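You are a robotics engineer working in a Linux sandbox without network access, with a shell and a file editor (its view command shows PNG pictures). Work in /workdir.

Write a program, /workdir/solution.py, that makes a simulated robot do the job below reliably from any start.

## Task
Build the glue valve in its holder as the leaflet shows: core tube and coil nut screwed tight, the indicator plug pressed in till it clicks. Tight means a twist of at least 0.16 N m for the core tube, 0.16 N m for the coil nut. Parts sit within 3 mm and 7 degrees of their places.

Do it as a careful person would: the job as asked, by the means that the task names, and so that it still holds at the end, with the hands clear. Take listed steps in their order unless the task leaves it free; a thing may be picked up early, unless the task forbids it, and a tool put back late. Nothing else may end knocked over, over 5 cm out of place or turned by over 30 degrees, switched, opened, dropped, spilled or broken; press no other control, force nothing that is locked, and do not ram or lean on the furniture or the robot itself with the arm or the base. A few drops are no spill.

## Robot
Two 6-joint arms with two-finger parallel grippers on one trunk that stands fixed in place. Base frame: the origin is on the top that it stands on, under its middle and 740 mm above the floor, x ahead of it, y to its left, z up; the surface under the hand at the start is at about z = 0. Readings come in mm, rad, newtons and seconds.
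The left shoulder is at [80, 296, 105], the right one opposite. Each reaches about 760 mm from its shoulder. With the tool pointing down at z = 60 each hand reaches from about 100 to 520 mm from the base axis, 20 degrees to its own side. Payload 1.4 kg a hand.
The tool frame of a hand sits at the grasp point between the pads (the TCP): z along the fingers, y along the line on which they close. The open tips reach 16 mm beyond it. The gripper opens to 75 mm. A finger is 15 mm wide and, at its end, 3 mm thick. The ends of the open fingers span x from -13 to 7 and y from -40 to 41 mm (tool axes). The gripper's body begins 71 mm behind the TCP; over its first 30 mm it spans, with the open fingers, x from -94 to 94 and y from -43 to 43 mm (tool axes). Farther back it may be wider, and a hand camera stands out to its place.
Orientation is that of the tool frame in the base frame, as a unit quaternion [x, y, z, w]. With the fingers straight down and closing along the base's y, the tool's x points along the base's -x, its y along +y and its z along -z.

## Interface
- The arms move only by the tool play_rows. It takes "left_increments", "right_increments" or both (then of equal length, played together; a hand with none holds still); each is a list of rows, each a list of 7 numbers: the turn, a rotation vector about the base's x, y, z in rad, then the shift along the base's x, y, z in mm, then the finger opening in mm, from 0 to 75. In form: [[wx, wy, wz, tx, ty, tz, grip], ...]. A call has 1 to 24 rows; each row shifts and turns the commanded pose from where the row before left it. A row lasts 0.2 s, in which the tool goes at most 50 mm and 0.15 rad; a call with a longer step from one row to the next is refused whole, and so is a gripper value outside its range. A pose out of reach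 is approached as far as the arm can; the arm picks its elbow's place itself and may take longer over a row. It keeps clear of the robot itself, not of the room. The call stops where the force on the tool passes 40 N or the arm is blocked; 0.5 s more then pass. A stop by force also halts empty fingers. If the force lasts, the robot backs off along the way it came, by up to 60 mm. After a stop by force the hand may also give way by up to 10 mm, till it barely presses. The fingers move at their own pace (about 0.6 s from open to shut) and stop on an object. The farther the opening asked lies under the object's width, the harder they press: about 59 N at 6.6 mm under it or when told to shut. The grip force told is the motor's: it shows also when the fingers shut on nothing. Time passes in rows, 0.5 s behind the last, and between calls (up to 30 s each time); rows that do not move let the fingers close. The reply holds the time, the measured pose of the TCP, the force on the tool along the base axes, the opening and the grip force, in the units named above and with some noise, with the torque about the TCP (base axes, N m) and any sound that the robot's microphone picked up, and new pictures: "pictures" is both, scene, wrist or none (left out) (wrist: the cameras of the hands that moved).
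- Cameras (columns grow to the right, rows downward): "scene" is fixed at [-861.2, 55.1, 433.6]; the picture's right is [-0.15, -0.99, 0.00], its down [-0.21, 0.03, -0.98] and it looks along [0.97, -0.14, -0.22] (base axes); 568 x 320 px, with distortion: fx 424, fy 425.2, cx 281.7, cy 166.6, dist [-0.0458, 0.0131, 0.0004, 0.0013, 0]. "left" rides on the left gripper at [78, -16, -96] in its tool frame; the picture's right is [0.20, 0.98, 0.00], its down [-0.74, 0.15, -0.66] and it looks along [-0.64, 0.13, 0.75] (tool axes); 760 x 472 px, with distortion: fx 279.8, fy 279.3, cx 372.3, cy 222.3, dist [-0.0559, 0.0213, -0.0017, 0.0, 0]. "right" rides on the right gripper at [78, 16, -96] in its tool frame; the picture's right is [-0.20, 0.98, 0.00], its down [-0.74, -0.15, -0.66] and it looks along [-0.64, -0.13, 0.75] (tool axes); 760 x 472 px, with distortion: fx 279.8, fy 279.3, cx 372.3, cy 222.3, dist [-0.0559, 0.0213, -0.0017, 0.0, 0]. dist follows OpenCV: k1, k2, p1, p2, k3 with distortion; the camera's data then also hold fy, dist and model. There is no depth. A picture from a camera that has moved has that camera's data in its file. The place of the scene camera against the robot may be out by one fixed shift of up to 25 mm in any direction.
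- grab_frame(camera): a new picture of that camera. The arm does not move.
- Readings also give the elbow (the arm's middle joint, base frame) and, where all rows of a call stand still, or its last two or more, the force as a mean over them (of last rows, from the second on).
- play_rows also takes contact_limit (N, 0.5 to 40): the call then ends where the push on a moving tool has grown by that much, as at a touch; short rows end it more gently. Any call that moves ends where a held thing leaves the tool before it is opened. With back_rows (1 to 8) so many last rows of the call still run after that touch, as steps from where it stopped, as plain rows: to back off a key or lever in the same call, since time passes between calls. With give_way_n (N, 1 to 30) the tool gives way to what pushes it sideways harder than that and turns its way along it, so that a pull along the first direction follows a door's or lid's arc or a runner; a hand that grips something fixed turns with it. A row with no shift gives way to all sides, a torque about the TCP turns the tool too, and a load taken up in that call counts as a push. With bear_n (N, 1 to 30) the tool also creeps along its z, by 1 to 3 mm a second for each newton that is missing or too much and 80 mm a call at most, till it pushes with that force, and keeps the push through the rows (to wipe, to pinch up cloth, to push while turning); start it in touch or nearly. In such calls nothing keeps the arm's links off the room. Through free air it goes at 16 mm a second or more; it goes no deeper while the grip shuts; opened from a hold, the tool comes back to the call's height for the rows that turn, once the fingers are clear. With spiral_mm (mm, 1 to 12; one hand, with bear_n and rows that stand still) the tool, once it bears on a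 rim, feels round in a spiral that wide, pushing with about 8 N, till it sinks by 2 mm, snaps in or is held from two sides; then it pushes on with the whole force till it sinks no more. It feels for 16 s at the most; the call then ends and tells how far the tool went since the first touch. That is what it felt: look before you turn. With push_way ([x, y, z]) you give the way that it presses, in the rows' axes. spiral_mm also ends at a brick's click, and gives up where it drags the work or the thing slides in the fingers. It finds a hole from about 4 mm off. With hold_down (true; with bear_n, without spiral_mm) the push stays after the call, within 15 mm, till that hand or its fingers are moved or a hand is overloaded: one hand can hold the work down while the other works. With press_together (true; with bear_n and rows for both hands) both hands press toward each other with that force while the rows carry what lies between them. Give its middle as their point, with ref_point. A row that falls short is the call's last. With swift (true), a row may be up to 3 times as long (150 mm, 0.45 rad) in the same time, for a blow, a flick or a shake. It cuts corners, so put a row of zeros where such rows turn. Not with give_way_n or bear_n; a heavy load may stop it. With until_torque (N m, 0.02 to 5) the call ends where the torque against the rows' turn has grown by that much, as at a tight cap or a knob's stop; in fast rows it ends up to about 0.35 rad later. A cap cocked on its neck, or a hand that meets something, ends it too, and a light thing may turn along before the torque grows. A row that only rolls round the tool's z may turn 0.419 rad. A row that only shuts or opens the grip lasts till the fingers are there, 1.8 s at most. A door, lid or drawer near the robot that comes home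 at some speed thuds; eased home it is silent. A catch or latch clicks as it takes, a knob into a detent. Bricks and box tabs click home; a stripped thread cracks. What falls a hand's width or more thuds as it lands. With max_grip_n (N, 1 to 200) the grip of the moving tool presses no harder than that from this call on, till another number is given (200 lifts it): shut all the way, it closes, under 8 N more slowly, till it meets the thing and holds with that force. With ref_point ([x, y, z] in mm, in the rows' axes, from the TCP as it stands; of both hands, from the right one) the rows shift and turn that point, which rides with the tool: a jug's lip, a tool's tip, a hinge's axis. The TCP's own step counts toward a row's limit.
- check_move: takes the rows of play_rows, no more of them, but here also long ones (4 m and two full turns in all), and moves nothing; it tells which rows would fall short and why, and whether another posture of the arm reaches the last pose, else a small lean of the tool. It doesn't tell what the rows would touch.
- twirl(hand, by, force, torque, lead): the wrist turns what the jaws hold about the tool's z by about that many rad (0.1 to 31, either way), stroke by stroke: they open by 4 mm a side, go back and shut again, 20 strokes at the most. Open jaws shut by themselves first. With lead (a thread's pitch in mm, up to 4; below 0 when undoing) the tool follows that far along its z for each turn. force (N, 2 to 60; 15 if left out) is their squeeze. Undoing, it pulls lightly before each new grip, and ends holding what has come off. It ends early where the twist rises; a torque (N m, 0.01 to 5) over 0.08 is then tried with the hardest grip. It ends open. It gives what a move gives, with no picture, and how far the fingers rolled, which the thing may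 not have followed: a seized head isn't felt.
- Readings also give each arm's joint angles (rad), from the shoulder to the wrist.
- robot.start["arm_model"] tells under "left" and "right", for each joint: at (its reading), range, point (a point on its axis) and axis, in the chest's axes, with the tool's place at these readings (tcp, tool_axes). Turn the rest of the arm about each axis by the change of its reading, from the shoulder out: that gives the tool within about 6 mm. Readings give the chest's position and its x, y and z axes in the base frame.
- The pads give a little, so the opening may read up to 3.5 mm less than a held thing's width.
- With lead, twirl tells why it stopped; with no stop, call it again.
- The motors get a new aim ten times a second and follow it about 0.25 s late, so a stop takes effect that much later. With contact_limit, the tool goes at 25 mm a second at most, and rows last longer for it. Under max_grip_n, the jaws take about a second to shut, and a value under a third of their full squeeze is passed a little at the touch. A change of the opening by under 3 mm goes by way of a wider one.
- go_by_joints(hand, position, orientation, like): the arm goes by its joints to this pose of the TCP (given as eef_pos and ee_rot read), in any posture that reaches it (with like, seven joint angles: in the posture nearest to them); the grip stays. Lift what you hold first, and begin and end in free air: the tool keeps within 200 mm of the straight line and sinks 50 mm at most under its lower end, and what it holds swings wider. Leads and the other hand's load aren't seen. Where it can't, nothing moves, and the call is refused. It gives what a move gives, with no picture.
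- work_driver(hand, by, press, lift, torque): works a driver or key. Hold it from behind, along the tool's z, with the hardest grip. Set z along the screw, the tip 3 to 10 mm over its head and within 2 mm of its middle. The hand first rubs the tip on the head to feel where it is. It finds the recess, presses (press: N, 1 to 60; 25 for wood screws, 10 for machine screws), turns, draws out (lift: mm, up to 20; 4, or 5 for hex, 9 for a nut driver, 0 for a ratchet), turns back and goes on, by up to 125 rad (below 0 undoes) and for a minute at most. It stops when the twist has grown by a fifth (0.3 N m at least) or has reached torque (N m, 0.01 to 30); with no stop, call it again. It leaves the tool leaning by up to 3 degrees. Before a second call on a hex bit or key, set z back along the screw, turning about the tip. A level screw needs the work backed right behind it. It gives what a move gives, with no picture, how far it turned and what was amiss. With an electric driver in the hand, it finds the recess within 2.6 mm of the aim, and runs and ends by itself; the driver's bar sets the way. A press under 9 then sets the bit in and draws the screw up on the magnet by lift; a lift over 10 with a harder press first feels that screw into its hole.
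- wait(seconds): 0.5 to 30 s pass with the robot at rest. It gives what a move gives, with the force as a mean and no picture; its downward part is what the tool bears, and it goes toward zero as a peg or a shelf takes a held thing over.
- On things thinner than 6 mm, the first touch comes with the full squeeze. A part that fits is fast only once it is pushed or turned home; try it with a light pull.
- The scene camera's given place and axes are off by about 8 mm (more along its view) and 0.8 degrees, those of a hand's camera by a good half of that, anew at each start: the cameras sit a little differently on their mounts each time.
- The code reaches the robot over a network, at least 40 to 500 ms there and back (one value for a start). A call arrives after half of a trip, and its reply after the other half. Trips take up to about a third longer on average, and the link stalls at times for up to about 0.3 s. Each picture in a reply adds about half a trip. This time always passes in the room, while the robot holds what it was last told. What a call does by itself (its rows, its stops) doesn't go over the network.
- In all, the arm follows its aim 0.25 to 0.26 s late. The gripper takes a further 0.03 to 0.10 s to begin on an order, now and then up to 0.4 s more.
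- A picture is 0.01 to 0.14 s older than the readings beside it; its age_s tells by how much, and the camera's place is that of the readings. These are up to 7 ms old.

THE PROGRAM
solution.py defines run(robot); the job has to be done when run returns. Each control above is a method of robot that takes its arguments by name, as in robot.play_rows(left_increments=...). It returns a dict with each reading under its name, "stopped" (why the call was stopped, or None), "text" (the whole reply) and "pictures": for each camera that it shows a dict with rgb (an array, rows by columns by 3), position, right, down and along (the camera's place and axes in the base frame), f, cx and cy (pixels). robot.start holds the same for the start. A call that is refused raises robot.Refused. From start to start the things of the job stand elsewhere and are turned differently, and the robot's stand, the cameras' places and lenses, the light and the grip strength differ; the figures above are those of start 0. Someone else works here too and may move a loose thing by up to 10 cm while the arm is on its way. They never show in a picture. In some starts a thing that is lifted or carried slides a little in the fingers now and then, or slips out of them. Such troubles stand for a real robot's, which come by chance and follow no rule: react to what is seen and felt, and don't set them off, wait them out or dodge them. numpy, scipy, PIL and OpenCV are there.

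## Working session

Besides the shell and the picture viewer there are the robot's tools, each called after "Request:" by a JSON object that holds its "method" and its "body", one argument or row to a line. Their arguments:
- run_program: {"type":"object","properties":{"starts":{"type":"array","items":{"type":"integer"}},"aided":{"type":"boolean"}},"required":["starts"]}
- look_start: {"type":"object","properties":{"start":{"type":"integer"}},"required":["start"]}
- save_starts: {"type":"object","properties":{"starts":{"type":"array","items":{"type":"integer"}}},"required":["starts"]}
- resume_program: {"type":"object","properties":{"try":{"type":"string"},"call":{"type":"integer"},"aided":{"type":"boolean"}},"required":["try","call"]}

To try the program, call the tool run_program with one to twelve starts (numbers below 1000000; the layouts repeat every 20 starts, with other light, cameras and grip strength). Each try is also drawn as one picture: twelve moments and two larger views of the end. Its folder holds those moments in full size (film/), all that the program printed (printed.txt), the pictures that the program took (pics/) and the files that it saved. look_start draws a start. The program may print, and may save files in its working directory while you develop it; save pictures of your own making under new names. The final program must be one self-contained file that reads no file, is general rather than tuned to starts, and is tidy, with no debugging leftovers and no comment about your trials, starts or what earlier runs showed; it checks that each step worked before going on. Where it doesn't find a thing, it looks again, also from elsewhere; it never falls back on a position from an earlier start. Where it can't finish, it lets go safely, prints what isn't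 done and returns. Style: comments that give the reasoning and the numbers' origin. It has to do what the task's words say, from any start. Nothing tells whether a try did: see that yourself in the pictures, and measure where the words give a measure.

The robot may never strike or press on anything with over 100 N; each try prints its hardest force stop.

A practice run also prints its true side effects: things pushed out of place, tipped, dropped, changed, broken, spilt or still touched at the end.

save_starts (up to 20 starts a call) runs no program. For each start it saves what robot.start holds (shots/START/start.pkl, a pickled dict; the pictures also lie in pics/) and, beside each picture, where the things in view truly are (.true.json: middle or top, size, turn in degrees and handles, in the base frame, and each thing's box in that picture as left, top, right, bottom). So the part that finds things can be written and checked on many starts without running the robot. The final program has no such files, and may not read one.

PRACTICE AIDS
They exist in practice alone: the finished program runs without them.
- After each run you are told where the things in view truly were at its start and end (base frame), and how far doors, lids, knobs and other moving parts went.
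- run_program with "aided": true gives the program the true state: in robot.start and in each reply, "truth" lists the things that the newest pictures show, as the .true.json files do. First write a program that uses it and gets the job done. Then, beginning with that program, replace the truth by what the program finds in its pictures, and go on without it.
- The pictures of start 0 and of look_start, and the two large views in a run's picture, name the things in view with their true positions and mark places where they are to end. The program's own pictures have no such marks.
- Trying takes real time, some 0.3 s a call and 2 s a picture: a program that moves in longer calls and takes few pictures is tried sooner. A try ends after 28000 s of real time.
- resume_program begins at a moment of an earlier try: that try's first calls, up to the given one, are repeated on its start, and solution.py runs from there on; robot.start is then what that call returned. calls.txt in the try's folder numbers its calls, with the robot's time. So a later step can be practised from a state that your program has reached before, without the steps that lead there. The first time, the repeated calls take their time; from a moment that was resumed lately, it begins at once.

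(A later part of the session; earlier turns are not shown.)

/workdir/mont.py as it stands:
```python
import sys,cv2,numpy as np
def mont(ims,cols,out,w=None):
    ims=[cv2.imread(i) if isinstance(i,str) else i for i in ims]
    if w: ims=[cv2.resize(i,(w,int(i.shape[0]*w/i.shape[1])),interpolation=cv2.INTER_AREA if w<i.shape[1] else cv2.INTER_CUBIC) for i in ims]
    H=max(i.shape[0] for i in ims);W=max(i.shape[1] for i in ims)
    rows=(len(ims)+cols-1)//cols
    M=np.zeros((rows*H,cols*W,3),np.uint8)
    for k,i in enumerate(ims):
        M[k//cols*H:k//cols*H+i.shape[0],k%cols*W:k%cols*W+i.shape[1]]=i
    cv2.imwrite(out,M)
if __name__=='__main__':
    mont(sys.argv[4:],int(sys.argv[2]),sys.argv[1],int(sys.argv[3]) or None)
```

```bash
cd /workdir; cat src/n_task.py src/c_models.py; cat m.sh; ls runs/033_start6/o | head -50 | tr '\n' ' '
```

```text
# ---------------------------------------------------------------- the job

SQUEEZE_TO_TURN = {'tube': 200, 'nut': 45}      # the hardest grip slips on the tube's shank at 0.3 N m


class Job(Builder):
    def survey(self):
        """Look round with both hands; find the holder, which also tells the arms' errors, and then the rest."""
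        world = self.world
        for arm in world.arms.values():
            self.park(arm)
        for arm in world.arms.values():
            pictures = []
            for inward, far in (-10, 0), (25, 0), (60, 0), (60, 1), (25, 1), (-10, 1):
                self.travel(arm, self.stance(arm, inward, *((250, 235, 22) if far else (190, 165, 3))))
                pictures.append(self.picture(arm))
                world.shots.append(Shot(pictures[-1], arm))
            world.learn_camera(arm, pictures)
            self.park(arm)
        self.find('holder', np.array([350, 0]), 450, world.shots)
        world.set_down('leaflet', find_leaflet(world), spread(1, 1))
        for name in LOOSE:
            world.lost[name] = world.at('holder')
            sighting = (finder := Finder(world, name, world.shots, world.at('holder')[:2, 3], 450)).best()
            if sighting and sighting.views > 1 and sighting.usual:
                finder.accept(sighting)
        for name in list(world.lost):
            self.find(name, world.at('holder')[:2, 3], 400, world.shots)

    def catch_up(self, name):
        """Find again whatever has been moved or has fallen; the part in work may have landed in the valve."""
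        world = self.world
        for thing in filter(world.lost.__contains__, LOOSE):
            last = world.lost[thing]
            if thing == name and at_valve(world, name) and self.inspect(name):
                continue
            try:
                self.find(thing, last[:2, 3], 150, self.recent[-1:])
            except Trouble:
                self.find(thing, world.at('holder')[:2, 3], 500)

    def is_in(self, name, depth, degrees=4):
        """Whether a part stands in the valve at least so deep, upright and turned as the leaflet shows."""
        T, step = self.world.at(name), STEPS[name]
        turned = min(abs((self.yaw(name) - yaw + 180) % 360 - 180) for yaw in step.yaws) if step.yaws else 0
        return (norm((T - place_of(self.world, name, 0))[:2, 3]) < 3 and self.depth(name) > depth
                and angle_between(T[:3, 2], Z) < 6 and turned < degrees)

    def bring(self, name, failed):
        """Take a part and put it into the valve, or down where it can be taken better."""
        move = Planner(self.world, name).plan(failed)
        failed.append(move)
        self.take(name, move)
        if move.spot is not None:
            self.put_down(name, move.arm, move.spot)
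            failed.clear()
            return
        self.snapped = False
        self.insert(name, move.arm)
        if name == 'plug':
            self.press(name, move.arm)
        self.let_go(move.arm, name)
        self.world.lose(name)
        if not self.inspect(name, self.look(move.arm)):
            raise Trouble('the %s did not stay in the valve' % name)

    def recover(self):
        """Bring the hands up and empty after a trouble, with a held part left on the bench."""
        for arm in self.world.arms.values():
            held = self.held_by(arm)
            if not held and arm.grip < 5:
                self.fingers(arm, arm.opening + 12)
            gap, height = self.room(arm, arm.q[None])[0]
            if held or gap < 15 or height < 60:
                self.lift(arm, 25)
            if held:
                self.look(arm)
                self.put_down(held, arm, Planner(self.world, held).spot_for(arm))

    def assemble(self, name):
        world, step, failed, trouble = self.world, STEPS[name], [], None
        for built in PARTS[:PARTS.index(name)]:     # the valve has play in its holder
            if built in world.carrier:
                world.belief.loosen(built, spread(.15, .15))
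        if name in ('nut', 'plug'):
            world.may_have_turned('coil', 3)
        for _ in range(12):
            try:
                if trouble:
                    self.recover()
                    world.lose(name)
                    self.catch_up(name)
                    trouble = None
                if name in SQUEEZE_TO_TURN and (name in self.fixed or self.is_in(name, step.lead - 2)):
                    self.screw(name, SQUEEZE_TO_TURN[name])
                    if self.depth(name) > step.seat - 2.5:
                        return
                    raise Trouble('it is tight before it is down')
                if name in self.fixed or name != 'plug' and self.is_in(name, step.seat - 2):
                    return
                self.bring(name, failed)
            except (Trouble, self.robot.Refused) as error:
                print(trouble := '%s: %s' % (name, error))
        raise Trouble('the %s is not in place' % name)

    def check(self):
        """Look at the finished valve from two sides."""
        world, outer, seen = self.world, ('body', 'coil', 'nut', 'plug'), set()
        for name in outer:
            world.belief.loosen(name, spread(1, 2))
        points = np.vstack([apply(world.at(name), part_points(name)[::4, :3]) for name in outer])
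        for across in world.at('holder')[:3, :2].T:
            shot = self.lookout(points, across)
            seen |= {name for name, fit in shot.seen.items() if fit.quality > .3} if shot else set()
        amiss = [name for name in outer if name not in seen or not self.is_in(name, STEPS[name].seat - 2.5, 7)]
        print('Not seen in place at the end: %s.' % ', '.join(amiss) if amiss else 'The valve is built.')


def run(robot):
    job, to_do = Job(robot), list(PARTS)
    try:
        job.survey()
        while to_do:
            job.assemble(to_do[0])
            to_do.pop(0)
        job.check()
    except (Trouble, robot.Refused) as trouble:
        print('Not done: %s (%s)' % (', '.join(to_do), trouble))
    with contextlib.suppress(Trouble, robot.Refused):
        job.recover()
        for arm in job.world.arms.values():
            job.park(arm)


# ---------------------------------------------------------------- the things' shapes
# Measured in close pictures. A part's origin is the middle of its lower end, z is its axis as
# it sits in the valve, and x points to the red inlet or the socket.

WOOD, BLUE, BRASS, GREY, BLACK, RED, HIDDEN = range(7)      # the paints that are told apart


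def holder_model(g=(62, 44, 27, 6.7, 24.5, 35.8, 18.9, 8.9, 52.2, 34.1, 7.1, 1.75, 6)):
    a, b, c, plate, floor, top, pocket, notch, bolt_x, bolt_y, washer, thick, hole = g
    model = [box(RED, (-a, a), (-b, b), (0, plate)),
             box(GREY, (-c, c), (-c, c), (plate, floor)),
             box(GREY, (-c, -pocket), (-c, c), (floor, top)),
             box(GREY, (-28, 28), (-39, -33.5), (plate, plate + .1), None),       # the lettering
             Lathe(BLACK, [(hole, floor + .1), (0, floor + .1)])]
    for s in (1, -1):
        model += [box(GREY, (-pocket, c), (s * pocket, s * c), (floor, top)),
                  box(GREY, (pocket, c), (s * notch, s * pocket), (floor, top))]
        for x in (bolt_x, -bolt_x):
            T = pose((x, s * bolt_y, plate))
            model += [Lathe(GREY, [(washer, 0), (washer, thick), (0, thick)], T, mute=(0,)),
                      Lathe(GREY, [(4.7, thick), (4.7, thick + 4), (0, thick + 4)], T, mute=(0, 1))]
    return model


PAD = np.array([2.3, 0, 10])        # the middle of a pad's end, in the tool frame


@functools.lru_cache(100)
def hand_model(opening):
    """The fingers, their rail and the motor, in the tool frame."""
    model = [box(BLACK, (-72, -10), (-64, 64), (-84, -60), None),
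             box(BLACK, (-78, -8), (-43, 43), (-130, -84), None)]
    for s in (1, -1):
        tip = [(7.2, 3.2, 16.2), (7.2, -.2, 16.2), (-2.7, -.5, 13.8), (-2.7, 2.6, 13.8)]
        knee = [(7.4, 6.2, -8), (7.4, 0, -8), (-21.6, -.3, -8), (-21.6, 3, -8)]
        root = [(7.4, 26, -58), (7.4, 3.5, -58), (-62, 1.4, -58), (-62, 10, -58)]
        model += [Hull(BLACK, (np.array(ends + knee) + Y * opening / 2) * [1, s, 1], 'outline')
                  for ends in (tip, root)]
    return model


def along_x(height):
    return pose((0, 0, height)) @ turn(Y, 90)


def band(paint, radius, low, high):
    return Lathe(paint, [(radius + .05, low), (radius + .05, high)])


MODELS = {
    'holder': holder_model(),
    'body': [box(BLUE, (-18, 18), (-18, 18), (0, 26)),
             Lathe(GREY, [(9.85, 26), (9.85, 35.7), (6.75, 35.7), (6.75, 26)], mute=(3,)),
             Lathe(BRASS, [(6.2, 18), (6.2, 28.8), (0, 28.8)], along_x(11)),
             Lathe(RED, [(4.5, 28.8), (4.5, 33), (0, 33)], along_x(11))],
    'nozzle': [Lathe(BRASS, [(0, 0), (.85, 0), (3.6, 8.3), (3.6, 20.5), (6.45, 20.8), (6.45, 34), (3.85, 34), (0, 26)],
                     mute=(2, 3))],
    'needle': [Lathe(GREY, [(0, 0), (.6, 0), (1.1, 2), (1.1, 14.3), (6.3, 14.8), (6.3, 40), (2.9, 40), (2.9, 48), (0, 48)],
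                     mute=(2, 3)),
               band(BLACK, 6.3, 30.1, 32.8)],
    'spring': [Lathe(GREY, [(6, 0), (6, 18), (4.4, 18), (4.4, 0)], mute=(0, 3))],
    'tube': [Lathe(GREY, [(0, 0), (15, 0), (15, 13), (14.5, 13.9), (9, 13.9), (9, 48.7), (7.9, 50.2), (4, 50.2),
                             (4, 63.1), (2.9, 65), (0, 65)], mute=(3,))],
    'coil': [Lathe(BLACK, [(0, 0), (17.9, 0), (17.9, 35.8), (9.5, 35.8), (9.5, 0)], mute=(4,)),
             band(BRASS, 17.9, 27.6, 33.1), band(WOOD, 17.9, 2, 8.6),
             box(BLACK, (14, 44.8), (-10.9, 10.9), (6.3, 26)),
             box(BLACK, (24.8, 40.8), (-5.5, 5.5), (25, 26.05))],
    'nut': [Lathe(BRASS, [(0, 0), (10, 0), (10, 5.3), (13.1, 5.6), (13.1, 15), (12.3, 16), (4.6, 16), (4.6, 0)],
                  mute=(1, 2, 7))],
    'plug': [box(GREY, (-10.8, 10.8), (-8.9, 8.9), (9, 32.8)),
             Lathe(BRASS, [(3.2, 32.8), (3.2, 35), (0, 35)], mute=(1,)),
             box(BLACK, (-7.5, 7.5), (-5, 5), (0, 9))],
    'rack': [box(BLACK, (-90, 90), (-26, 26), (0, 30))],
    'leaflet': [Hull(HIDDEN, [(x, y, z) for x in (-216, 216) for y, z in ((-98, 0), (40, 275), (96, 0))]),
                box(HIDDEN, (-2000, 2000), (110, 300), (0, 2000))],         # the wall behind it
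}
# The mast and the arms' feet, as thick as the robot's own guard takes them (asked with check_move).
MOUNTS = [Lathe(HIDDEN, [(62, 0), (62, 130), (34, 150), (34, 900)]),
          *(Lathe(HIDDEN, [(76, 0), (76, 125), (0, 125)], pose((60, y, 0))) for y in (-300, 300)),
          *(box(HIDDEN, (22, 102), (y - 97, y + 97), (0, 8)) for y in (-300, 300))], np.eye(4)
PARTS = ('body', 'nozzle', 'needle', 'spring', 'tube', 'coil', 'nut', 'plug')     # the leaflet's order
ROUND = ('nozzle', 'needle', 'spring', 'tube', 'nut')
LOOSE = ('rack', 'plug', 'spring', 'body', 'coil', 'nut', 'nozzle', 'tube', 'needle')   # the easily mistaken last
# m.sh RUNDIR n1 n2 ... (or a-b) -> v/a.png
cd /workdir; python3 - "$@" <<'P'
import sys,glob,os
from mont import mont
d=glob.glob('runs/'+sys.argv[1]+'*')[0]; have=sorted(int(f[:-4]) for f in os.listdir(d+'/o')); N=[]
for a in sys.argv[2:]:
    lo,hi=(a.split('-')*2)[:2]; N+=[n for n in have if int(lo)<=n<=int(hi)]
N=N or have; mont([f'{d}/o/{n:04d}.jpg' for n in N[:15]],min(5,len(N)),'v/a.png',360); print(N)
P
0048.jpg 0051.jpg 0057.jpg 0059.jpg 0061.jpg 0064.jpg 0070.jpg 0073.jpg 0075.jpg 0079.jpg 0084.jpg 0087.jpg 0094.jpg 0097.jpg 0099.jpg 0102.jpg 0113.jpg 0115.jpg 0119.jpg 0123.jpg 0126.jpg 0140.jpg 0160.jpg 0164.jpg 0168.jpg 0172.jpg 0175.jpg 0189.jpg 0208.jpg 0212.jpg 0215.jpg 0219.jpg 0224.jpg 0229.jpg 0233.jpg 0239.jpg 0244.jpg 0247.jpg 0250.jpg 0256.jpg 0260.jpg 0264.jpg 0268.jpg 0271.jpg 0275.jpg 0282.jpg 0286.jpg 0289.jpg 0296.jpg 0304.jpg 
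```

```bash
cd /workdir; ./m.sh 033_start6 113-165
```

```text
[113, 115, 119, 123, 126, 140, 160, 164]
```

View /workdir/v/a.png

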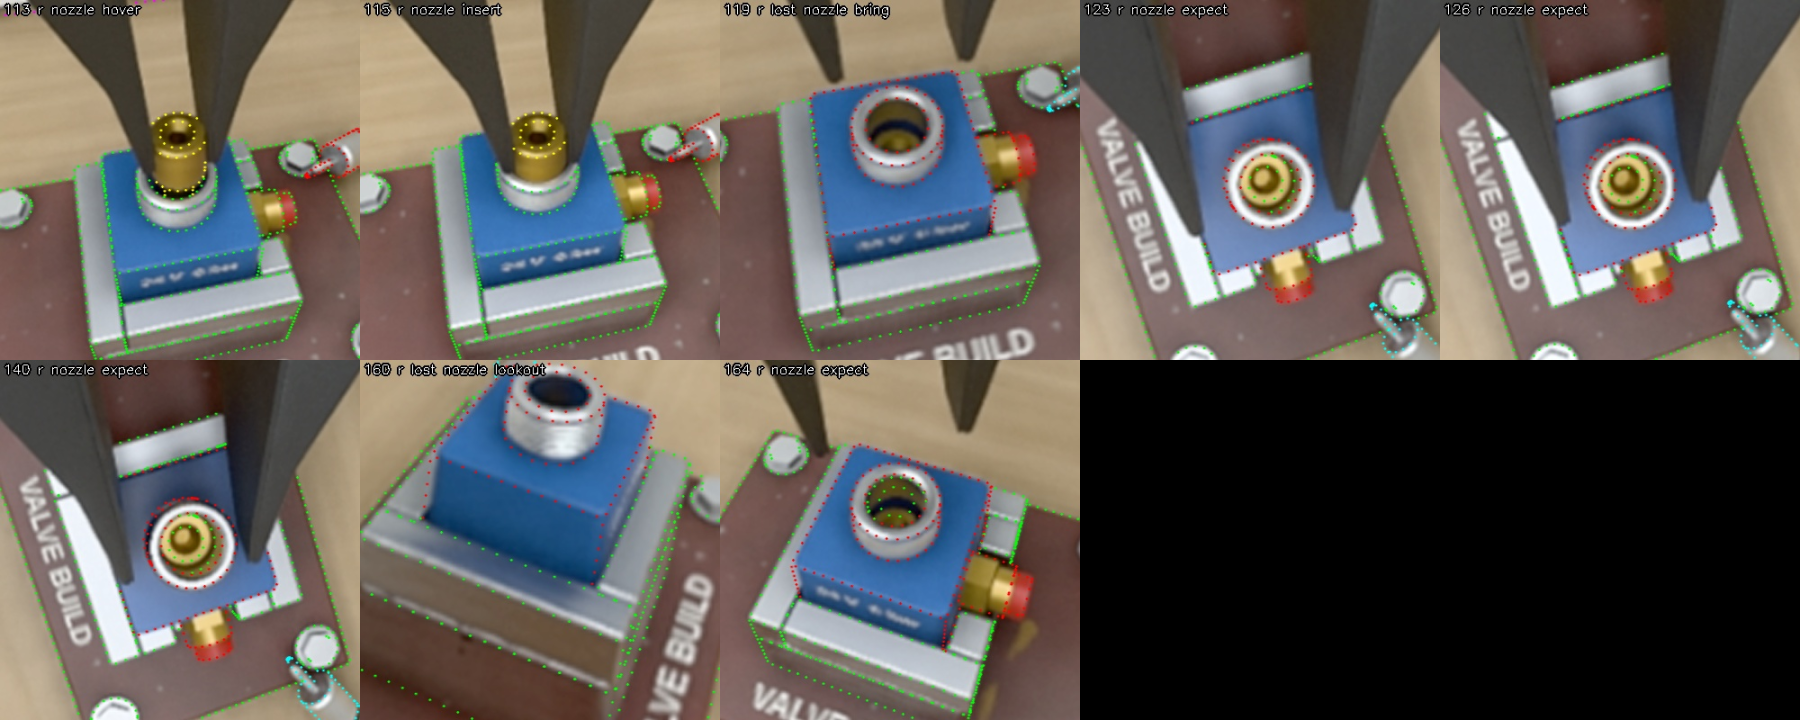

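```bash
cd /workdir; cat src/g_world.py src/f_belief.py
```

```text
# ---------------------------------------------------------------- the bench as it is seen

class Shot(View):
    """A hand camera's picture, with the stance of the arm that took it."""

    def __init__(self, picture, arm):
        self.arm, self.stance = arm, (arm.q, arm.play)
        self.hand, self.seen = hand_model(round(arm.opening)), {}
        super().__init__(picture, np.eye(4))
        self.refresh()

    def refresh(self):
        self.frame = self.arm.camera_frame(*self.stance)
        self.T = self.frame[0]
        self.own_hand = self.hand, self.arm.tool_frame(*self.stance)[0]

    def paints(self):
        """The paint of each pixel.

        Told by log(red / green), log(blue / green) and log(green), each less the wood's own in
        this picture: so taken, they hardly change with the light or the camera's colour cast.
        """
        r, g, b = np.log(cv2.GaussianBlur(self.rgb.astype(np.float32), (0, 0), .7) + 6).transpose(2, 0, 1)
        tint, usual = np.dstack([r - g, b - g, g]), [.15, -.28, 5]
        hand = cv2.dilate(self.coarse_cast([self.own_hand]), np.ones((7, 7))) > 0
        wood = tint[~hand & (abs(tint - usual) < [.13, .17, .6]).all(2)]
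        red, blue, light = (tint - np.median(np.vstack([wood, usual]), axis=0)).transpose(2, 0, 1)
        rules = {HIDDEN: hand, BLUE: (red < -.35) & (blue > .5), RED: (red > .1) & (red + .5 * blue > .2),
                 BRASS: (blue < -.25) & (light > -1.3), BLACK: light + np.minimum(red - blue, 0) < -1.15, GREY: blue - red > .17}
        return np.select(list(rules.values()), list(rules), WOOD).astype(np.uint8)


class World:
    """The arms and the things, as far as they have been seen."""

    def __init__(self, start):
        self.belief = Belief({**Arm.blocks('right'), **Arm.blocks('left'), **dict.fromkeys(MODELS, 6)})
        self.arms = {name: Arm(name, start, self.belief) for name in HANDS}
        self.lost = {}                  # for each thing that has to be looked for: where it was last
        self.shots = []                 # the pictures that were taken to look round
        self.carrier = {}               # for each known thing: the arm that holds it, or None

    def frame(self, name):
        arm = self.carrier[name]
        return self.belief.frame(name, arm.tool_frame() if arm else self.belief.ground())

    def at(self, name):
        return self.frame(name)[0]

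    def last_seen(self, name):
        return self.lost[name] if name in self.lost else self.at(name)

    def placed(self, but=()):
        return [(MODELS[name], self.at(name)) for name in self.carrier if name not in but] + [MOUNTS]

    def set_down(self, name, T, cov, tie=None):
        self.carrier[name] = None
        self.lost.pop(name, None)
        self.belief.put(name, T, cov, tie)

    def lose(self, name):
        if name in self.carrier:
            self.lost[name] = self.at(name)
            del self.carrier[name]

    def is_gone(self, shot, name):
        """Whether a picture shows bare wood where a thing should be."""
        middle = middle_of(name)[0]
        points = apply(self.at(name), middle + .7 * (part_points(name)[:, :3] - middle))
        shown = shot.shows(points, self.hiding(shot, but=[name]))
        return shown.mean() > .7 and np.mean(label_at(shot.paints, shot.pixels(points[None, shown])) == WOOD) > .9

    def wood_at(self, spots):
        """For spots on the bench, the pictures' vote: from 1 (all show wood) to -1 (all show something else)."""
        votes = []
        for shot in self.shots:
            shot.refresh()
            paint = label_at(shot.paints, shot.pixels(np.insert(spots.astype(float), 2, 0, -1)))
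            votes.append(np.select([paint == WOOD, paint != HIDDEN], [1, -1], 0))
        return np.sum(votes, 0) / np.maximum(np.count_nonzero(votes, 0), 1)

    def looseness(self, name, T):
        """How far a thing that was just found may be from its stance: on the holder's plate it may lean."""
        middle = apply(T, middle_of(name)[0])
        leans = name in PARTS and gap_to([(MODELS['holder'], self.at('holder'))], moved_balls(T, part_points(name))[None]) < 6
        cov = spread((5, 5, 5), (10, 10, 10)) if leans else spread((5, 5, .1), (.1, .1, 10))
        return carry(T[:3, 3] - middle) @ cov @ carry(T[:3, 3] - middle).T

    def unexplained(self, shot, name=None):
        """A picture's paints, less what the known things (but one) account for."""
        shot.refresh()
        drawn, paints = shot.coarse_cast(self.placed(but=[name])), shot.paints.copy()
        near = lambda mask, pixels: cv2.dilate(mask.astype(np.uint8), np.ones((2 * pixels + 1,) * 2)) > 0
        for paint in BLUE, BRASS, GREY, BLACK, RED:
            paints[near(drawn == paint, 3) & (paints == paint)] = HIDDEN
        paints[np.where(paints == WOOD, drawn > 0, near(drawn == HIDDEN, 10))] = HIDDEN
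        return paints

    def may_have_turned(self, name, degrees):
        """Allow for an unseen turn of a part about its own axis."""
        axes = twice(self.belief.value[name])
        self.belief.loosen(name, axes @ spread(0, (0, 0, degrees)) @ axes.T)

    def respin(self, name, up):
        """Turn a round part's frame about its axis till its x points most toward `up`."""
        up = up @ self.at(name)[:3, :2]
        if name in ROUND and norm(up) > .3:
            self.belief.value[name] = self.belief.value[name] @ turn(Z, heading(up))

    def hiding(self, shot, but=()):
        hands = [shot.own_hand] + [(hand_model(round(arm.opening)), arm.T) for arm in self.arms.values() if arm is not shot.arm]
        return hands + self.placed(but)

    def fit(self, shot, name, extra=0.):
        """Look for a known thing where it should be; `extra` widens the search."""
        shot.refresh()
        frame, hiding = self.frame(name), self.hiding(shot, but=[name])
        T, cov = frame[0], self.belief.cov(against(frame, shot.frame)) + self.blur(shot, name, frame[0]) + extra
        return Fit(shot, MODELS[name], T, cov, hiding)

    def slip(self, name):
        """How a held part may slide and turn between the pads (covariance in the tool's axes)."""
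        held = self.belief.value[name]
        down = self.carrier[name].T[2, :3] * [1, 0, 1]
        cov = spread((2, .03, 2), (.1, 5, .1))
        cov[:3, :3] += 3 ** 2 * np.outer(down, down)
        return carry(held[:3, 3] - PAD) @ cov @ carry(held[:3, 3] - PAD).T

    @staticmethod
    def blur(shot, name, T):
        """What no number of edge points removes: a fifth of a pixel, and 0.2 mm in the model's size."""
        corners = corners_of(MODELS[name])
        lever, size = T[:3, :3] @ corners.mean(0), np.sort(np.ptp(corners, axis=0))[1] / 2
        sight = T[:3, 3] + lever - shot.eye
        cov = spread(.2 * norm(sight) / shot.K[0, 0], .2 + np.degrees(.1 / size))
        cov[:3, :3] += (.2 / size) ** 2 * np.outer(sight, sight)
        return carry(-lever) @ cov @ carry(-lever).T

    def absorb(self, shot, name, fit):
        frame = self.frame(name)
        damp = inv(np.eye(6) + fit.info @ self.blur(shot, name, frame[0]))
        self.belief.learn(against(frame, shot.frame), damp @ fit.info, damp @ fit.pull)
        shot.refresh()

    def track(self, shot, names=None):
        """Fit the known things, the surest first. Leaves each one's quality in shot.seen."""
        doubt = {name: self.belief.cov(against(self.frame(name), shot.frame))[:3, :3].trace() for name in self.carrier}
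        for name in sorted(names or doubt, key=lambda name: (name != 'holder', doubt[name])):
            if name == 'leaflet' or name != 'holder' and norm(self.at(name)[:3, 3] - shot.eye) > 380:
                continue
            fit, arm = self.fit(shot, name), self.carrier[name]
            for scale in (1, 9) if arm else ():
                if scale == 1 or fit.quality < .4:
                    slid = self.fit(shot, name, scale * twice(arm.T) @ self.slip(name) @ twice(arm.T).T)
                    if slid.count >= 25 and slid.quality > max(1.3 * fit.quality, .38):
                        self.belief.loosen(name, scale * self.slip(name))
                        fit = slid
            if fit.count >= 20:
                shot.seen[name] = fit
                if fit.quality > .35 and fit.surprise < 5:
                    self.absorb(shot, name, fit)

    def review(self, shots, names):
        """Track things in earlier pictures; in each, the arm had a rest error of its own."""
        for shot in shots:
            self.belief.fade((shot.arm.name, 'rest'), 0, np.diag(REST_SD ** 2))
            self.track(shot, names)
            self.belief.fade((shot.arm.name, 'rest'), 0, np.diag(REST_SD ** 2))

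    def attach(self, name, arm):
        """From now on a thing goes with this arm's tool, or (None) stays on the bench."""
        frame, parent = self.frame(name), arm.tool_frame() if arm else self.belief.ground()
        self.belief.put(name, inv(parent[0]) @ frame[0], np.zeros((6, 6)), twice(parent[0]).T @ against(frame, parent))
        self.carrier[name] = arm

    def grasped(self, name, arm):
        """The fingers have shut: that moves a part to their middle and its axis into their plane."""
        self.attach(name, arm)
        held = self.belief.value[name]
        lever = held[:3, 2] * (held[:3, 2] @ (PAD - held[:3, 3]))
        self.belief.loosen(name, carry(-lever) @ spread((.25, 1, .25), (2, 1, 2)) @ carry(-lever).T)
        A = np.array([carry(lever)[1] / .2, np.r_[0, 0, 0, np.cross(held[:3, 2], Y)] / (.5 * DEG)])
        miss = -np.array([(held[1, 3] + lever[1]) / .2, held[1, 2] / (.5 * DEG)])
        self.belief.learn(np.eye(len(self.belief.P))[self.belief.rows[name]], A.T @ A, A.T @ miss)

    def learn_camera(self, arm, pictures):
        """Place the camera on its hand by the two fingertips.

        The brightest value of each pixel over several pictures leaves the dark fingers on a
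        clean ground. The end of a finger, as it shows, is 6.5 mm ahead of the TCP, 1.6 mm
        outside its pad and 16 mm along the tool.
        """
        key = arm.name, 'camera'
        given = self.belief.value[key]
        view = View({**pictures[0], 'rgb': np.max([p['rgb'] for p in pictures], axis=0)}, given)
        tips = np.array([[6.5, s * (arm.opening / 2 + 1.6), 16] for s in (1, -1)])
        seen = [finger_end(view.lab[..., 0], *uv) for uv in view.pixels(tips).astype(int)]
        tips, seen, normals = np.repeat(tips, 2, 0), np.repeat(seen, 2, 0), np.tile(np.eye(2), (2, 1))
        G = np.eye(len(self.belief.P))[self.belief.rows[key]]
        change = np.zeros(6)
        for _ in range(4):
            view.T = nudge(given, change)
            A = -view.sensitivity(tips, normals, view.eye) / .3         # good to 0.3 pixels
            pull = A.T @ (((seen - view.pixels(tips)) * normals).sum(1) / .3 + A @ change)
            change = np.linalg.solve(A.T @ A + inv(self.belief.cov(G)), pull)
        self.belief.learn(G, A.T @ A, pull)


def finger_end(lightness, u, v, zoom=6):
    """The highest pixel of the dark wedge that comes into the patch round (u, v) from below."""
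    patch = cv2.resize(lightness[v - 45:v + 60, u - 50:u + 50], None, fx=zoom, fy=zoom, interpolation=cv2.INTER_CUBIC)
    level = (np.percentile(patch[-10 * zoom:], 3) + np.median(patch)) / 2
    for _ in range(2):
        labels = cv2.connectedComponents((patch < level).astype(np.uint8))[1]
        rows, columns = np.nonzero(labels == np.bincount(labels[-5 * zoom:].ravel(), minlength=2)[1:].argmax() + 1)
        y = rows.min()
        x = columns[rows < y + 2.5 * zoom].mean()
        near = patch[max(y - 5 * zoom, 0):y + 10 * zoom, max(int(x) - 8 * zoom, 0):int(x) + 8 * zoom]
        level = np.percentile(near, [3, 70]).mean()
    return np.array([u - 50, v - 45]) + (np.array([x, y]) + .5) / zoom - .5


# ---------------------------------------------------------------- what is known, and how well

class Belief:
    """One Kalman filter over the arms' errors, the cameras' mounts and the poses of all things.

    A frame is a pair: a pose, and its Jacobian by the filter's state.
    """

    def __init__(self, sizes):
        ends = np.cumsum(list(sizes.values()))
        self.rows = {key: slice(end - n, end) for (key, n), end in zip(sizes.items(), ends)}
        self.value = {}
        self.P = np.zeros((ends[-1], ends[-1]))

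    def put(self, key, value, cov, tie=None):
        """Set a block anew; `tie` tells how it depends on the present state."""
        rows = self.rows[key]
        tie = np.zeros((len(cov), len(self.P))) if tie is None else tie
        cross = tie @ self.P
        self.P[rows], self.P[:, rows] = cross, cross.T
        self.P[rows, rows] = cross @ tie.T + cov
        self.value[key] = value

    def loosen(self, key, cov):
        self.P[self.rows[key], self.rows[key]] += cov

    def fade(self, key, keep, cov):
        rows = self.rows[key]
        self.put(key, keep * self.value[key], cov, keep * np.eye(len(self.P))[rows])

    def ground(self):
        return np.eye(4), np.zeros((6, len(self.P)))

    def frame(self, key, parent):
        (T, G), local = parent, self.value[key]
        G = carry(T[:3, :3] @ local[:3, 3]) @ G
        G[:, self.rows[key]] += twice(T)
        return T @ local, G

    def cov(self, G):
        return G @ self.P @ G.T

    def learn(self, G, info, pull):
        """Take in a measurement of G x, given by its normal equations."""
        gain = self.P @ G.T @ inv(np.eye(len(G)) + info @ self.cov(G))
        step = gain @ pull
        self.P -= gain @ info @ G @ self.P
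        self.P = (self.P + self.P.T) / 2
        for key, old in self.value.items():
            change = step[self.rows[key]]
            self.value[key] = nudge(old, change) if old.ndim == 2 else old + change


def against(frame, other):
    """Jacobian of one frame as it appears to another (in the base's axes)."""
    return frame[1] - carry(frame[0][:3, 3] - other[0][:3, 3]) @ other[1]


# The links stand off the motors' readings by fixed offsets, by bending under their weight
# (degrees per N m), by play (degrees, behind the last movement) and by a rest that changes
# with the posture. Means and spreads were measured by looking at the holder from many sides.
ERRORS = np.r_[np.zeros(6), 0, .05, .15, .3, .7, 0, -.1, -.04, -.01, -.04, -.08, -.08] * DEG
ERRORS_SD = np.r_[np.full(6, 1.5), 0, .05, .08, .3, .4, 0, .04, .03, .03, .04, .04, .04] * DEG
REST_SD = np.array([.06, .06, .08, .15, .15, .15]) * DEG


class Arm:
    """An arm as it truly stands."""

    def __init__(self, name, start, belief):
        self.name, self.belief = name, belief
        self.links = Links(start['arm_model'][name], np.array(start['chest position']))
        self.q = self.links.posture(start[name + '_joint angles'])
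        self.play = np.zeros(6)
        self.read(start)
        picture = start['pictures'][name]
        axes = np.array([picture['right'], picture['down'], picture['along']]).T
        given = pose(picture['position'], rot(rotvec(axes)))
        belief.put((name, 'errors'), ERRORS, np.diag(ERRORS_SD ** 2))
        belief.put((name, 'rest'), np.zeros(6), np.diag(REST_SD ** 2))
        belief.put((name, 'foot'), pose(self.links.base), spread(.5, .1))
        belief.put((name, 'flange'), np.eye(4), spread(.7, .3))
        belief.put((name, 'camera'), inv(self.links.tool(self.q)) @ given, spread(5, .5))

    @staticmethod
    def blocks(name):
        return {(name, key): 18 if key == 'errors' else 6 for key in ('errors', 'rest', 'foot', 'flange', 'camera')}

    def read(self, reply):
        """Joint angles are told to 0.03 degrees, the tool's place to 0.1 mm: use both."""
        q = self.links.posture(reply[self.name + '_joint angles'])
        J = self.links.jacobian(q)[:3]
        miss = reply[self.name + '_eef_pos'] - self.links.tool(q)[:3, 3]
        q += J.T @ np.linalg.solve(J @ J.T + (.1 / .03 / DEG) ** 2 * np.eye(3), miss)
        moved, self.q = q - self.q, q
        self.play = np.clip(self.play + moved / (.1 * DEG), -1, 1)
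        self.opening = reply[self.name + '_opening']
        if (self.name, 'rest') in self.belief.value:
            keep = np.exp(-norm(moved) / .6)
            jitter = np.minimum(.015 * DEG + .1 * abs(moved), .04 * DEG)
            self.belief.fade((self.name, 'rest'), keep, np.diag((1 - keep ** 2) * REST_SD ** 2 + jitter ** 2))

    def causes(self, q, play):
        """What each of the 18 error numbers is multiplied by, as three rows of six."""
        return np.stack(np.broadcast_arrays(1., self.links.weight(q), play), -2)

    def error(self, q, play):
        errors, rest = (self.belief.value[self.name, key] for key in ('errors', 'rest'))
        return (self.causes(q, play) * errors.reshape(3, 6)).sum(-2) + rest

    def tool_frame(self, q=None, play=None):
        q, play = (self.q, self.play) if q is None else (q, play)
        true = q + self.error(q, play)
        foot, G = self.belief.frame((self.name, 'foot'), self.belief.ground())
        T = foot @ pose(-self.links.base) @ self.links.tool(true)
        G, J = carry(T[:3, 3] - foot[:3, 3]) @ G, self.links.jacobian(true)
        G[:, self.belief.rows[self.name, 'errors']] = np.tile(J, 3) * self.causes(q, play).ravel()
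        G[:, self.belief.rows[self.name, 'rest']] = J
        return self.belief.frame((self.name, 'flange'), (T, G))

    def camera_frame(self, *stance):
        return self.belief.frame((self.name, 'camera'), self.tool_frame(*stance))

    @property
    def T(self):
        return self.tool_frame()[0]

    def tool(self, q):
        """True tool poses at these readings."""
        foot, flange = (self.belief.value[self.name, key] for key in ('foot', 'flange'))
        return foot @ pose(-self.links.base) @ self.links.tool(q + self.error(q, self.play)) @ flange

    def angles(self, T):
        """The readings at which the tool truly has these poses."""
        foot, flange = (self.belief.value[self.name, key] for key in ('foot', 'flange'))
        q = true = self.links.angles(pose(self.links.base) @ inv(foot) @ T @ inv(flange))
        for _ in range(2):
            q = true - self.error(q, self.play)
        return q
```

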